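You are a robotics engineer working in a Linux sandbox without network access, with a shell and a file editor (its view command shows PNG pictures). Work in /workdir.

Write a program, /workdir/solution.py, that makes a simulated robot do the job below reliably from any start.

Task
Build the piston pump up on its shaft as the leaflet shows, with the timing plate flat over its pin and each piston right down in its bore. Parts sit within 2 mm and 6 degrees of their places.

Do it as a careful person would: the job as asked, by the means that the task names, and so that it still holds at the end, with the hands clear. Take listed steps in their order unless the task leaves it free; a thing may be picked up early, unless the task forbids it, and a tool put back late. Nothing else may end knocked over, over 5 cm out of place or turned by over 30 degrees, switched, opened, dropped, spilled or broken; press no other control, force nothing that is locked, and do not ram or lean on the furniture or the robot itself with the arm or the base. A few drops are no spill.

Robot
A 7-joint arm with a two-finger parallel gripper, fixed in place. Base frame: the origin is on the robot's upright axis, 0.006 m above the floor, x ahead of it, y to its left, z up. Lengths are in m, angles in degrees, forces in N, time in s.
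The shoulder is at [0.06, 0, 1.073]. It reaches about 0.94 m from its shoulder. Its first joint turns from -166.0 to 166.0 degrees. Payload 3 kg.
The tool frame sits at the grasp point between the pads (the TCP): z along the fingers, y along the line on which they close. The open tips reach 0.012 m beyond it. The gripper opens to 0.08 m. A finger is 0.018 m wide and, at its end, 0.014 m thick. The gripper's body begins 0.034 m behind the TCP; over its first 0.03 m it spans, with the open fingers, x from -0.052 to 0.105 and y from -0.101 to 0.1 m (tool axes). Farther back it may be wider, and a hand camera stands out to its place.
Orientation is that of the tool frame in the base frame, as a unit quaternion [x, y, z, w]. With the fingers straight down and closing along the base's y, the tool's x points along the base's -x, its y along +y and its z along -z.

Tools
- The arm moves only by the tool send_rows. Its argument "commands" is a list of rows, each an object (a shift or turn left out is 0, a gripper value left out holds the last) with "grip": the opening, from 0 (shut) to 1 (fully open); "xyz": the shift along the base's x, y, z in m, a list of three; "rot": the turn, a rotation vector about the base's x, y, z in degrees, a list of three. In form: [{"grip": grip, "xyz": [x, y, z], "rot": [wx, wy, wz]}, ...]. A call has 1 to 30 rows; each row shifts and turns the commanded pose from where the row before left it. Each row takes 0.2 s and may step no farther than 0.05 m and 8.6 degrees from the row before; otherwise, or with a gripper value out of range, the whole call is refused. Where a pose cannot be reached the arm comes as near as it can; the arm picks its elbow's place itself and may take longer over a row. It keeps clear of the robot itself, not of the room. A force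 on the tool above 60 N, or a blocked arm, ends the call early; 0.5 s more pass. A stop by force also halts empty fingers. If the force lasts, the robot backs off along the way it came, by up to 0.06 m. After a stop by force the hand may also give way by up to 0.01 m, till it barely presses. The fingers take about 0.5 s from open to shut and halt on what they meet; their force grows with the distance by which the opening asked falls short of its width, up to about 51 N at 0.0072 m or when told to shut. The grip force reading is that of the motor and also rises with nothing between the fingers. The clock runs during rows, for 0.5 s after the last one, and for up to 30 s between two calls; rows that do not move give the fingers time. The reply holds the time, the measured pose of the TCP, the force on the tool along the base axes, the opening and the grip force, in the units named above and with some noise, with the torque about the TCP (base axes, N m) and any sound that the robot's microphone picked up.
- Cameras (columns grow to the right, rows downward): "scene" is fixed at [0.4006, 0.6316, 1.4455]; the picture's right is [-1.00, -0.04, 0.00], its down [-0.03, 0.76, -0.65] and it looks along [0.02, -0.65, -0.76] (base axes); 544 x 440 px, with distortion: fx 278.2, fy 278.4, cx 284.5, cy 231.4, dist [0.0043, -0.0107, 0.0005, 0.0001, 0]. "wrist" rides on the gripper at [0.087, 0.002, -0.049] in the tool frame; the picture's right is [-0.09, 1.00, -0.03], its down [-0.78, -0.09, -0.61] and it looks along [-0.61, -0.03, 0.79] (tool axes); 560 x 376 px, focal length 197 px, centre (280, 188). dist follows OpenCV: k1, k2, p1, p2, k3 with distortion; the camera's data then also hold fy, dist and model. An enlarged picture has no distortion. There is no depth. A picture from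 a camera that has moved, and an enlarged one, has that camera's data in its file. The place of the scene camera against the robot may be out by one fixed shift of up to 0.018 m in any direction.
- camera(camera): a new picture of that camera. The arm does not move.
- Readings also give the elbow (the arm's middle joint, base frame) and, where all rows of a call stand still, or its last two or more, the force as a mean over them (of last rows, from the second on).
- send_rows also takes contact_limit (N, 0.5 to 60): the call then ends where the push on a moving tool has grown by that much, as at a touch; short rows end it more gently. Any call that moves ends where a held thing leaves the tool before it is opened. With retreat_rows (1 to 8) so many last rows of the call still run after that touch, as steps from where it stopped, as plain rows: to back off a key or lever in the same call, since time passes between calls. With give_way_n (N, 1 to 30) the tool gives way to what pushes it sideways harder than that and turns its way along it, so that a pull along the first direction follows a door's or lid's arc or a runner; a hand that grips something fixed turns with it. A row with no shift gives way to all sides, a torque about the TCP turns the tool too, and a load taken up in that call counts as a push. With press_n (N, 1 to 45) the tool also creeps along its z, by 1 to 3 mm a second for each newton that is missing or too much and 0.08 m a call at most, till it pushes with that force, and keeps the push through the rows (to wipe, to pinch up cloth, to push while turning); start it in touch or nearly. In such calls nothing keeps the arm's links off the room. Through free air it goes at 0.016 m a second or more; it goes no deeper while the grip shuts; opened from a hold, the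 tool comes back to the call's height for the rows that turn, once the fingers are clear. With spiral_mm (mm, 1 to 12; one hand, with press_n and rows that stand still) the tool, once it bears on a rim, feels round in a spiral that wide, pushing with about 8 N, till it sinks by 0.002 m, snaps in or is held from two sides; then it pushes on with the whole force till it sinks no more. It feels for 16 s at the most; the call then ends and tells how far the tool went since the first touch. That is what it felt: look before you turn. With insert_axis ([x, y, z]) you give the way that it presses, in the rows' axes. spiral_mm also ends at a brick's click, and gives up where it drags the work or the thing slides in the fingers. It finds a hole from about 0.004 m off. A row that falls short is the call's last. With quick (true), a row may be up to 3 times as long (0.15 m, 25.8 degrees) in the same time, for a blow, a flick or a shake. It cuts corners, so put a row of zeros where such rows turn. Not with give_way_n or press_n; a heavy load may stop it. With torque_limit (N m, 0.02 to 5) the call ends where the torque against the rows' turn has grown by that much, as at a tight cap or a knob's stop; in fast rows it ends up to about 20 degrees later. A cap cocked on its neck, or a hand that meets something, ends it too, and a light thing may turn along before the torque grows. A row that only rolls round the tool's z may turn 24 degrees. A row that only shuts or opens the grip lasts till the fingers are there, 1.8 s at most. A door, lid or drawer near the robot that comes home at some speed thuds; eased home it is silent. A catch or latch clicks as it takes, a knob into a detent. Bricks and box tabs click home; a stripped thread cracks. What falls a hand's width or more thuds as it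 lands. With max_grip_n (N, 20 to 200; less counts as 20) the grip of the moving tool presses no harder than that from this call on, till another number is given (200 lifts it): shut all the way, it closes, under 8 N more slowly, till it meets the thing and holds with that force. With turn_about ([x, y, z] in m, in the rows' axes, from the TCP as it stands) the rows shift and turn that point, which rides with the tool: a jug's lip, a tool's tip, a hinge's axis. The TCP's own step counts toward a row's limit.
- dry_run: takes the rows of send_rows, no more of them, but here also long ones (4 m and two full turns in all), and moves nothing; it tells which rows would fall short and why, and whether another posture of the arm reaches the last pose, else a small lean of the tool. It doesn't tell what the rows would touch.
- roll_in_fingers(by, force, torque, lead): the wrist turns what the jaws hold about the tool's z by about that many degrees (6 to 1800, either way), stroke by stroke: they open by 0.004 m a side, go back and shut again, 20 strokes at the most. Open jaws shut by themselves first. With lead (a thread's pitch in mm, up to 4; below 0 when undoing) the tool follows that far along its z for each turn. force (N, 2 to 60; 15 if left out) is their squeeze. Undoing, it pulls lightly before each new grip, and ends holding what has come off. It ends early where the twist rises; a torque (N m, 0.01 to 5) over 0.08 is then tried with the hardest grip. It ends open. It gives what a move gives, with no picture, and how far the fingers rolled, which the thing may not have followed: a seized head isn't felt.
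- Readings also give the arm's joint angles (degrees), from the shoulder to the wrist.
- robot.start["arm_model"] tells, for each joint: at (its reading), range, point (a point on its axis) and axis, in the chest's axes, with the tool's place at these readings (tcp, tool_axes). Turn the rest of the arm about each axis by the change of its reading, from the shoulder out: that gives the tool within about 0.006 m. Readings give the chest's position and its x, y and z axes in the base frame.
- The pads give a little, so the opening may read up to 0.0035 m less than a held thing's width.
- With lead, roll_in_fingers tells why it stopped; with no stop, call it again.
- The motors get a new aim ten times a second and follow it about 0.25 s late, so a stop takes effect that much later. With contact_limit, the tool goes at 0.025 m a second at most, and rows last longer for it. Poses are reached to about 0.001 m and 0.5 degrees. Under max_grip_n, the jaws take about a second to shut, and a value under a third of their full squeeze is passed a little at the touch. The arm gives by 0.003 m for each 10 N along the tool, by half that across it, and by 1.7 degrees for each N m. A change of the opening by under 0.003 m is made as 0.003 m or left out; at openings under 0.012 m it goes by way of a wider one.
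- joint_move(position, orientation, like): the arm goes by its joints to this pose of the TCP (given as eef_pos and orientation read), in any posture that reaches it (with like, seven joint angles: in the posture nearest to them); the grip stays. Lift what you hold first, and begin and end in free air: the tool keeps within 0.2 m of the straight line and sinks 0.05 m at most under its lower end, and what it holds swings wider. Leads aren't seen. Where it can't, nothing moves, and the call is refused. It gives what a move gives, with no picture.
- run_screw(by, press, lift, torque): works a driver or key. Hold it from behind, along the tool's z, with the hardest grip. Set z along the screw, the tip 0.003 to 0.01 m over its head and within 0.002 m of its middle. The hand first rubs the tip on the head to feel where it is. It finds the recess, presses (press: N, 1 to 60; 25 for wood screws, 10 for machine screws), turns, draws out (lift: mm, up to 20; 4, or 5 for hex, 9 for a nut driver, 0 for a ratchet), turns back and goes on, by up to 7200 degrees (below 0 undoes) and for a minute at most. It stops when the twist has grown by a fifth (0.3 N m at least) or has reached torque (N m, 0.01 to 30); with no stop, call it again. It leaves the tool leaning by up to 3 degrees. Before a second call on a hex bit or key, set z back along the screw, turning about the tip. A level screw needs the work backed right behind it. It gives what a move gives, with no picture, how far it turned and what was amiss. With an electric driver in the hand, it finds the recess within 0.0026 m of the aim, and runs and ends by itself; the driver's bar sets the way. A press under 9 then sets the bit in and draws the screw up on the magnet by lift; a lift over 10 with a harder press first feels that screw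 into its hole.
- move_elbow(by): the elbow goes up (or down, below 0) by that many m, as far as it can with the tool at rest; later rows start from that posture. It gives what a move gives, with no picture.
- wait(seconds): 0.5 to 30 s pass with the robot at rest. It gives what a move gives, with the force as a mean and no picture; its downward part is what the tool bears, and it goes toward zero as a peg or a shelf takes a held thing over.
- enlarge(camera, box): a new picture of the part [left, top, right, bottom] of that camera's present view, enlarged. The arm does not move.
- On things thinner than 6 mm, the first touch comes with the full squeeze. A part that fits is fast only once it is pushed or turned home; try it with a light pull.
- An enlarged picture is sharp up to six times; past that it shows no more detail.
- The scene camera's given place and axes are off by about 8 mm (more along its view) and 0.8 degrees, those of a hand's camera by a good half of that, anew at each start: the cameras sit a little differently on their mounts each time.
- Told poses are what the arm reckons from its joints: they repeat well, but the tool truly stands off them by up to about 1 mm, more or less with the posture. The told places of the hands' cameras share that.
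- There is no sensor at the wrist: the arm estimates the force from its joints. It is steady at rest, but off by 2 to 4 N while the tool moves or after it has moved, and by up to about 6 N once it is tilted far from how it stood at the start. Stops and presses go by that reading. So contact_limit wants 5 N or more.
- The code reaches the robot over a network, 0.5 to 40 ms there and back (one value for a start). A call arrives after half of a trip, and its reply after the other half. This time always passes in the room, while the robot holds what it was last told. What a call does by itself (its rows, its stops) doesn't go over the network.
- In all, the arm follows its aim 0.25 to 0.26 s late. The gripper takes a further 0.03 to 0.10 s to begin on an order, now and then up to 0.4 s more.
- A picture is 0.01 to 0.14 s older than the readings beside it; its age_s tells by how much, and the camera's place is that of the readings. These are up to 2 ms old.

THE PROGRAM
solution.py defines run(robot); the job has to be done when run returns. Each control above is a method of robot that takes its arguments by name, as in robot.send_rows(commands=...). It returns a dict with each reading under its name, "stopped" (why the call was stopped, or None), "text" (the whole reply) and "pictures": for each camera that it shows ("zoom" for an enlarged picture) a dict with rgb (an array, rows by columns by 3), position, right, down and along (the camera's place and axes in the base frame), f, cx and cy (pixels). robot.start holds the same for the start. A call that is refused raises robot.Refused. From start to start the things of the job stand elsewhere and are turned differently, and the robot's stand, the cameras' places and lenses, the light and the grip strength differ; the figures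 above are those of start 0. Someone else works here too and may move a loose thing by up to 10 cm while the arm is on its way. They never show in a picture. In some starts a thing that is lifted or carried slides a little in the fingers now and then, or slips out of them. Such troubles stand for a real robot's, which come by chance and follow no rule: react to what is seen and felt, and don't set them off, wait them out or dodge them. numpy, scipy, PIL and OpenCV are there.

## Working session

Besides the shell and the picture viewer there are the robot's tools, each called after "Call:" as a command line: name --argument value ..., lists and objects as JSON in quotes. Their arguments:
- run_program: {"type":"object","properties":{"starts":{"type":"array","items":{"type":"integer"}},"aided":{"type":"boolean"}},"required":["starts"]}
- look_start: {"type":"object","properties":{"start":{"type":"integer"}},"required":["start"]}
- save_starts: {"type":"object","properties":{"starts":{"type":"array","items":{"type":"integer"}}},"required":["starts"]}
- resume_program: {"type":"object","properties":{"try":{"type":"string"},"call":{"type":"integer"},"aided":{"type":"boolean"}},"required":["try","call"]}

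Start 0 reads:
time: 0.0
eef_pos: [0.4317, -0.0422, 1.0981]
orientation: [0.001, 1.0, 0.001, -0.001]
wrist_force: [0.0, 0.0, 0.0]
moment: [0.0, 0.0, 0.0]
grip_width: 0.0801
grasp_force: 0.0
joint angles: [-5.7, -32.1, -0.8, 145.9, -0.3, 66.4, -6.1]
elbow: [-0.038, 0.009, 1.3838]
chest position: [0.0001, -0.0001, 1.0728]
chest axes: [[1.0, 0.0, 0.0], [0.0, 1.0, 0.0], [0.0, 0.0, 1.0]]
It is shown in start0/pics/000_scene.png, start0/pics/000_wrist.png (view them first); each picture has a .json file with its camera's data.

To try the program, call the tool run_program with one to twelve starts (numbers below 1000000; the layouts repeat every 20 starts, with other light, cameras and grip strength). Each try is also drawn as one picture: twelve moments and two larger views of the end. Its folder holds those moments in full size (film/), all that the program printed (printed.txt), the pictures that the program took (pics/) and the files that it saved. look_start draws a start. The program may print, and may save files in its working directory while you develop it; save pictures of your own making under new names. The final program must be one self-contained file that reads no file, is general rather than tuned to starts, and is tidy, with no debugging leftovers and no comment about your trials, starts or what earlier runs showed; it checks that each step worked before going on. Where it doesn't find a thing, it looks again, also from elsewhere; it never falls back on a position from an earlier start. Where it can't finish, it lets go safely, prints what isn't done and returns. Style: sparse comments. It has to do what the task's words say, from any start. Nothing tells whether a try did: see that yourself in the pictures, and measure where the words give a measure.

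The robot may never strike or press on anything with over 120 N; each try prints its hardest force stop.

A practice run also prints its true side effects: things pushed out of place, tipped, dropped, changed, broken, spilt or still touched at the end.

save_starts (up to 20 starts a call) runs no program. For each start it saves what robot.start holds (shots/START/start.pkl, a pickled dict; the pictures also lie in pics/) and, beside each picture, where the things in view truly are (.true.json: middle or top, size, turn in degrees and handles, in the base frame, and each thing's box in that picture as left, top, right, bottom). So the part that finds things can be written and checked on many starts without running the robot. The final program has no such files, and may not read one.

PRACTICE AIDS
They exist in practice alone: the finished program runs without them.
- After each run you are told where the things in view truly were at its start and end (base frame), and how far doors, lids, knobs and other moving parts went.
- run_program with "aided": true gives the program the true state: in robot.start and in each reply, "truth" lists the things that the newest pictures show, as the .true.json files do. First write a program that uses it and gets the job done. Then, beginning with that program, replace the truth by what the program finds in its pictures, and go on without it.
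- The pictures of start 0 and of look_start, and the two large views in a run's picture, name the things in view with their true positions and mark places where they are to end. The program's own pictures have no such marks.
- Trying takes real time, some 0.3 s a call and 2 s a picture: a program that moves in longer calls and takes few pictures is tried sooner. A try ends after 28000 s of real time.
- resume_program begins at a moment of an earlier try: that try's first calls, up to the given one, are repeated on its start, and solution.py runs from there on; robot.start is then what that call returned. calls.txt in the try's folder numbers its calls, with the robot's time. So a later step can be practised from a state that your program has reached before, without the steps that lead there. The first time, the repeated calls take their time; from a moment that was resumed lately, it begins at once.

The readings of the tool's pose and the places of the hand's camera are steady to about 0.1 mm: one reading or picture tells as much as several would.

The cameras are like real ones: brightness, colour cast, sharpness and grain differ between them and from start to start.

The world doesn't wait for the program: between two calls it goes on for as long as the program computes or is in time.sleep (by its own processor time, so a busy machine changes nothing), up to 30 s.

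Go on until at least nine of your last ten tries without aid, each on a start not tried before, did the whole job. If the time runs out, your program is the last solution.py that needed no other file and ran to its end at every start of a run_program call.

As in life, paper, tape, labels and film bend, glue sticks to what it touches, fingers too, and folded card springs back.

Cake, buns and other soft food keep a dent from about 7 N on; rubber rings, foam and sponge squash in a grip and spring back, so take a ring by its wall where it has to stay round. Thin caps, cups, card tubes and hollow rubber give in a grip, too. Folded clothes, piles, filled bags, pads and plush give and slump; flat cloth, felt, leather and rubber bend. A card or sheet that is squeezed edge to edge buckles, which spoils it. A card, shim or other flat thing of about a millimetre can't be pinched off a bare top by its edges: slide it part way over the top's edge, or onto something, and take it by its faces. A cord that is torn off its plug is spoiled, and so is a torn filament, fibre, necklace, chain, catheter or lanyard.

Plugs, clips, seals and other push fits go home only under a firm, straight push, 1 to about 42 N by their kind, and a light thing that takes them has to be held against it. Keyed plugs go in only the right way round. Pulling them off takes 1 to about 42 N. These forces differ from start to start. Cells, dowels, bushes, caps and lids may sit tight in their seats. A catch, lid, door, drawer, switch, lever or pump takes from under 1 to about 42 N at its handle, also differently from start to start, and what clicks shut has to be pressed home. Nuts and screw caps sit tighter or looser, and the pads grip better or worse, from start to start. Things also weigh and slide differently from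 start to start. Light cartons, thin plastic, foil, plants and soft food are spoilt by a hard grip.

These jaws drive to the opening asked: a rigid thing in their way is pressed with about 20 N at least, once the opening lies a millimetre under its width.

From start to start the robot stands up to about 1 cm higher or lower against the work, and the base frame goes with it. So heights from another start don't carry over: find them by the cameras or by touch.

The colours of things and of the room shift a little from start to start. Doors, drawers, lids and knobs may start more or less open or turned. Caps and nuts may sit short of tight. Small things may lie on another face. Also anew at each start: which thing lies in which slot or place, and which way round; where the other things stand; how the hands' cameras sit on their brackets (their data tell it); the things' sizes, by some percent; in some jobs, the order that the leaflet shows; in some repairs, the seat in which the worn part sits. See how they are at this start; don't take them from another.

```bash
cd /workdir && ls -laR . | head -50 && cat start0/pics/*.json
```

```text
.:
total 16
drwxr-xr-x  4 agent agent 4096 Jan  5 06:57 .
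drwxr-xr-x 22 root  root  4096 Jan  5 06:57 ..
drwxr-xr-x  2 agent agent 4096 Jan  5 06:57 pics
drwxr-xr-x  3 agent agent 4096 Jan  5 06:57 start0

./pics:
total 8
drwxr-xr-x 2 agent agent 4096 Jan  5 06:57 .
drwxr-xr-x 4 agent agent 4096 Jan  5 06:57 ..

./start0:
total 12
drwxr-xr-x 3 agent agent 4096 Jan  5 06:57 .
drwxr-xr-x 4 agent agent 4096 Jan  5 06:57 ..
drwxr-xr-x 2 agent agent 4096 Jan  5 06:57 pics

./start0/pics:
total 636
drwxr-xr-x 2 agent agent   4096 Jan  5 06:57 .
drwxr-xr-x 3 agent agent   4096 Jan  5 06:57 ..
-rw-r--r-- 1 agent agent    276 Jan  1  1970 000_scene.json
-rw-r--r-- 1 agent agent 337461 Jan  1  1970 000_scene.png
-rw-r--r-- 1 agent agent    200 Jan  1  1970 000_wrist.json
-rw-r--r-- 1 agent agent 293765 Jan  1  1970 000_wrist.png
{"position": [0.4006, 0.6316, 1.4455], "right": [-0.9993, -0.0363, 0.0], "down": [-0.0277, 0.7625, -0.6464], "along": [0.0235, -0.6459, -0.763], "f": 278.2, "cx": 284.5, "cy": 231.4, "fy": 278.4, "dist": [0.0043, -0.0107, 0.0005, 0.0001, 0], "model": "radial", "age_s": 0.048}{"position": [0.3453, -0.0405, 1.1478], "right": [0.0925, 0.9952, 0.0318], "down": [0.7841, -0.0925, 0.6138], "along": [0.6137, -0.0318, -0.7889], "f": 197.0, "cx": 280.0, "cy": 188.0, "age_s": 0.038}
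```

View /workdir/start0/pics/000_scene.png

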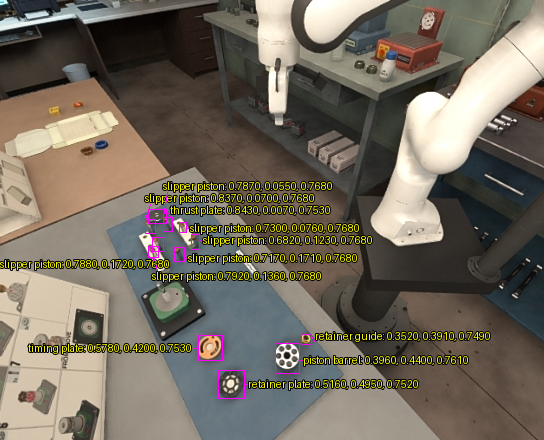

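View /workdir/start0/pics/000_wrist.png

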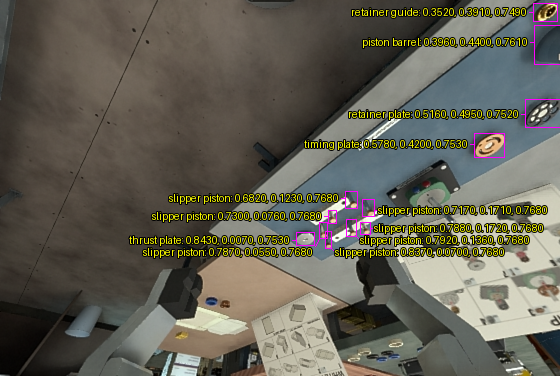

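Call:
save_starts --starts '[0,1,2,3,4,5,6,7,8,9,10,11,12,13,14,15,16,17,18,19]'

```text
shots/0: start.pkl, pics/000_scene.true.json, pics/000_wrist.true.json
shots/1: start.pkl, pics/000_scene.true.json, pics/000_wrist.true.json
shots/2: start.pkl, pics/000_scene.true.json, pics/000_wrist.true.json
shots/3: start.pkl, pics/000_scene.true.json, pics/000_wrist.true.json
shots/4: start.pkl, pics/000_scene.true.json, pics/000_wrist.true.json
shots/5: start.pkl, pics/000_scene.true.json, pics/000_wrist.true.json
shots/6: start.pkl, pics/000_scene.true.json, pics/000_wrist.true.json
shots/7: start.pkl, pics/000_scene.true.json, pics/000_wrist.true.json
shots/8: start.pkl, pics/000_scene.true.json, pics/000_wrist.true.json
shots/9: start.pkl, pics/000_scene.true.json, pics/000_wrist.true.json
shots/10: start.pkl, pics/000_scene.true.json, pics/000_wrist.true.json
shots/11: start.pkl, pics/000_scene.true.json, pics/000_wrist.true.json
shots/12: start.pkl, pics/000_scene.true.json, pics/000_wrist.true.json
shots/13: start.pkl, pics/000_scene.true.json, pics/000_wrist.true.json
shots/14: start.pkl, pics/000_scene.true.json, pics/000_wrist.true.json
shots/15: start.pkl, pics/000_scene.true.json, pics/000_wrist.true.json
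shots/16: start.pkl, pics/000_scene.true.json, pics/000_wrist.true.json
shots/17: start.pkl, pics/000_scene.true.json, pics/000_wrist.true.json
shots/18: start.pkl, pics/000_scene.true.json, pics/000_wrist.true.json
shots/19: start.pkl, pics/000_scene.true.json, pics/000_wrist.true.json
```

Call:
look_start --start 1

```text
time: 0.0
eef_pos: [0.54, -0.1172, 1.0988]
orientation: [0.0, 1.0, 0.0, 0.0]
wrist_force: [0.0, 0.0, 0.0]
moment: [0.0, 0.0, 0.0]
grip_width: 0.08
grasp_force: 0.0
joint angles: [10.7, -11.3, -23.1, 126.1, -4.9, 64.4, -9.9]
elbow: [0.0782, -0.029, 1.3979]
chest position: [0.0002, 0.0001, 1.073]
chest axes: [[1.0, 0.0, 0.0], [0.0, 1.0, 0.0], [0.0, 0.0, 1.0]]
pictures: runs/002_start1/pics/000_scene.png, runs/002_start1/pics/000_wrist.png
```

```bash
cd /workdir && ls -R shots/0 && cat shots/0/pics/000_scene.true.json; echo; cat shots/0/pics/000_wrist.true.json; echo; python3 -c "
import pickle
d=pickle.load(open('shots/0/start.pkl','rb'))
for k,v in d.items():
    if k=='pictures':
        for c,p in v.items(): print(c,{a:(b if a!='rgb' else b.shape) for a,b in p.items()})
    else: print(k,repr(v))
"; nproc; free -g; python3 -V; pip list 2>/dev/null
```

```text
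shots/0:
pics
start.pkl

shots/0/pics:
000_scene.json
000_scene.png
000_scene.true.json
000_wrist.json
000_wrist.png
000_wrist.true.json
{"time_s": 0.0, "things": [{"name": "timing plate", "centre": [0.578, 0.42, 0.753], "size": [0.055, 0.055, 0.006], "yaw": -11.0, "tilt": 0, "foot_top_z": [0.75, 0.755], "box": [198, 335, 222, 360]}, {"name": "piston barrel", "centre": [0.396, 0.44, 0.761], "size": [0.054, 0.054, 0.039], "yaw": -86.0, "tilt": 0, "foot_top_z": [0.742, 0.781], "box": [275, 343, 299, 373]}, {"name": "retainer guide", "centre": [0.352, 0.391, 0.749], "size": [0.021, 0.021, 0.014], "yaw": 32.0, "tilt": 0, "foot_top_z": [0.742, 0.755], "box": [301, 334, 311, 344]}, {"name": "retainer plate", "centre": [0.516, 0.495, 0.752], "size": [0.055, 0.055, 0.004], "yaw": -40.0, "tilt": 0, "foot_top_z": [0.75, 0.753], "box": [218, 370, 244, 398]}, {"name": "thrust plate", "centre": [0.843, 0.007, 0.753], "size": [0.055, 0.055, 0.008], "yaw": -51.0, "tilt": 0, "foot_top_z": [0.75, 0.757], "box": [148, 209, 166, 223]}, {"name": "slipper piston", "centre": [0.717, 0.171, 0.768], "size": [0.015, 0.015, 0.053], "yaw": -141.0, "tilt": 0, "foot_top_z": [0.742, 0.795], "box": [174, 247, 184, 261]}, {"name": "slipper piston", "centre": [0.788, 0.172, 0.768], "size": [0.015, 0.015, 0.053], "yaw": -51.0, "tilt": 0, "foot_top_z": [0.742, 0.795], "box": [148, 246, 158, 257]}, {"name": "slipper piston", "centre": [0.792, 0.136, 0.768], "size": [0.015, 0.015, 0.053], "yaw": -75.0, "tilt": 0, "foot_top_z": [0.742, 0.795], "box": [152, 237, 163, 251]}, {"name": "slipper piston", "centre": [0.837, 0.07, 0.768], "size": [0.015, 0.015, 0.053], "yaw": 5.0, "tilt": 0, "foot_top_z": [0.742, 0.795], "box": [145, 219, 155, 233]}, {"name": "slipper piston", "centre": [0.682, 0.123, 0.768], "size":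 [0.015, 0.015, 0.053], "yaw": -31.0, "tilt": 0, "foot_top_z": [0.742, 0.795], "box": [191, 234, 199, 249]}, {"name": "slipper piston", "centre": [0.73, 0.076, 0.768], "size": [0.015, 0.015, 0.053], "yaw": -59.0, "tilt": 0, "foot_top_z": [0.742, 0.795], "box": [179, 222, 186, 232]}, {"name": "slipper piston", "centre": [0.787, 0.055, 0.768], "size": [0.015, 0.015, 0.053], "yaw": -122.0, "tilt": 0, "foot_top_z": [0.742, 0.795], "box": [163, 217, 172, 231]}]}
{"time_s": 0.0, "things": [{"name": "timing plate", "centre": [0.578, 0.42, 0.753], "size": [0.055, 0.055, 0.006], "yaw": -11.0, "tilt": 0, "foot_top_z": [0.75, 0.755], "box": [474, 133, 504, 157]}, {"name": "piston barrel", "centre": [0.396, 0.44, 0.761], "size": [0.054, 0.054, 0.039], "yaw": -86.0, "tilt": 0, "foot_top_z": [0.742, 0.781], "box": [534, 25, 560, 64]}, {"name": "retainer guide", "centre": [0.352, 0.391, 0.749], "size": [0.021, 0.021, 0.014], "yaw": 32.0, "tilt": 0, "foot_top_z": [0.742, 0.755], "box": [533, 3, 557, 21]}, {"name": "retainer plate", "centre": [0.516, 0.495, 0.752], "size": [0.055, 0.055, 0.004], "yaw": -40.0, "tilt": 0, "foot_top_z": [0.75, 0.753], "box": [525, 99, 560, 127]}, {"name": "thrust plate", "centre": [0.843, 0.007, 0.753], "size": [0.055, 0.055, 0.008], "yaw": -51.0, "tilt": 0, "foot_top_z": [0.75, 0.757], "box": [296, 232, 314, 245]}, {"name": "slipper piston", "centre": [0.717, 0.171, 0.768], "size": [0.015, 0.015, 0.053], "yaw": -141.0, "tilt": 0, "foot_top_z": [0.742, 0.795], "box": [362, 199, 374, 216]}, {"name": "slipper piston", "centre": [0.788, 0.172, 0.768], "size": [0.015, 0.015, 0.053], "yaw": -51.0, "tilt": 0, "foot_top_z": [0.742, 0.795], "box": [360, 222, 370, 234]}, {"name": "slipper piston", "centre": [0.792, 0.136, 0.768], "size": [0.015, 0.015, 0.053], "yaw":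 -75.0, "tilt": 0, "foot_top_z": [0.742, 0.795], "box": [346, 219, 356, 236]}, {"name": "slipper piston", "centre": [0.837, 0.07, 0.768], "size": [0.015, 0.015, 0.053], "yaw": 5.0, "tilt": 0, "foot_top_z": [0.742, 0.795], "box": [325, 231, 331, 248]}, {"name": "slipper piston", "centre": [0.682, 0.123, 0.768], "size": [0.015, 0.015, 0.053], "yaw": -31.0, "tilt": 0, "foot_top_z": [0.742, 0.795], "box": [345, 191, 357, 208]}, {"name": "slipper piston", "centre": [0.73, 0.076, 0.768], "size": [0.015, 0.015, 0.053], "yaw": -59.0, "tilt": 0, "foot_top_z": [0.742, 0.795], "box": [328, 210, 336, 223]}, {"name": "slipper piston", "centre": [0.787, 0.055, 0.768], "size": [0.015, 0.015, 0.053], "yaw": -122.0, "tilt": 0, "foot_top_z": [0.742, 0.795], "box": [319, 222, 327, 238]}]}
stopped None
text 'time: 0.0\neef_pos: [0.4317, -0.0422, 1.0981]\norientation: [0.001, 1.0, 0.001, -0.001]\nwrist_force: [0.0, 0.0, 0.0]\nmoment: [0.0, 0.0, 0.0]\ngrip_width: 0.0801\ngrasp_force: 0.0\njoint angles: [-5.7, -32.1, -0.8, 145.9, -0.3, 66.4, -6.1]\nelbow: [-0.038, 0.009, 1.3838]\nchest position: [0.0001, -0.0001, 1.0728]\nchest axes: [[1.0, 0.0, 0.0], [0.0, 1.0, 0.0], [0.0, 0.0, 1.0]]'
time 0.0
eef_pos [0.4317, -0.0422, 1.0981]
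orientation [0.001, 1.0, 0.001, -0.001]
wrist_force [0.0, 0.0, 0.0]
moment [0.0, 0.0, 0.0]
grip_width 0.0801
grasp_force 0.0
joint angles [-5.7, -32.1, -0.8, 145.9, -0.3, 66.4, -6.1]
elbow [-0.038, 0.009, 1.3838]
chest position [0.0001, -0.0001, 1.0728]
chest axes [[1.0, 0.0, 0.0], [0.0, 1.0, 0.0], [0.0, 0.0, 1.0]]
scene {'position': array([0.4006, 0.6316, 1.4455]), 'right': array([-0.9993, -0.0363,  0.    ]), 'down': array([-0.0277,  0.7625, -0.6464]), 'along': array([ 0.0235, -0.6459, -0.763 ]), 'f': 278.2, 'cx': 284.5, 'cy': 231.4, 'fy': 278.4, 'dist': array([ 0.0043, -0.0107,  0.0005,  0.0001,  0.    ]), 'model': 'radial', 'age_s': 0.048, 'rgb': (440, 544, 3)}
wrist {'position': array([ 0.3453, -0.0405,  1.1478]), 'right': array([0.0925, 0.9952, 0.0318]), 'down': array([ 0.7841, -0.0925,  0.6138]), 'along': array([ 0.6137, -0.0318, -0.7889]), 'f': 197.0, 'cx': 280.0, 'cy': 188.0, 'age_s': 0.038, 'rgb': (376, 560, 3)}
arm_model {'at': [-5.65, -32.15, -0.77, 145.86, -0.35, 66.36, -6.06], 'range': [[-164.0, 164.0], [-99.0, 99.0], [-164.0, 164.0], [6.0, 174.0], [-164.0, 164.0], [-33.0, 179.0], [-209.0, 119.0]], 'point': [[0.06, 0.0, 0.0], [0.06, 0.0, 0.0], [-0.1073, 0.0166, 0.2676], [-0.0379, 0.0086, 0.3114], [0.3446, -0.0331, 0.2325], [0.3446, -0.0331, 0.2325], [0.4319, -0.0424, 0.1254]], 'axis': [[0.0, 0.0, 1.0], [0.0985, 0.9951, 0.0], [-0.5295, 0.0524, 0.8467], [0.1099, 0.9939, 0.0072], [0.9103, -0.0977, -0.4022], [0.1075, 0.9942, 0.0016], [-0.0011, 0.0018, -1.0]], 'slides': [False, False, False, False, False, False, False], 'tcp': [0.4318, -0.0422, 0.0254], 'tool_axes': [[-1.0, 0.002, 0.0011], [0.002, 1.0, 0.0018], [-0.0011, 0.0018, -1.0]]}
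2
               total        used        free      shared  buff/cache   available
Mem:               3           0           3           0           0           3
Swap:              0           0           0
Python 3.13.15
```

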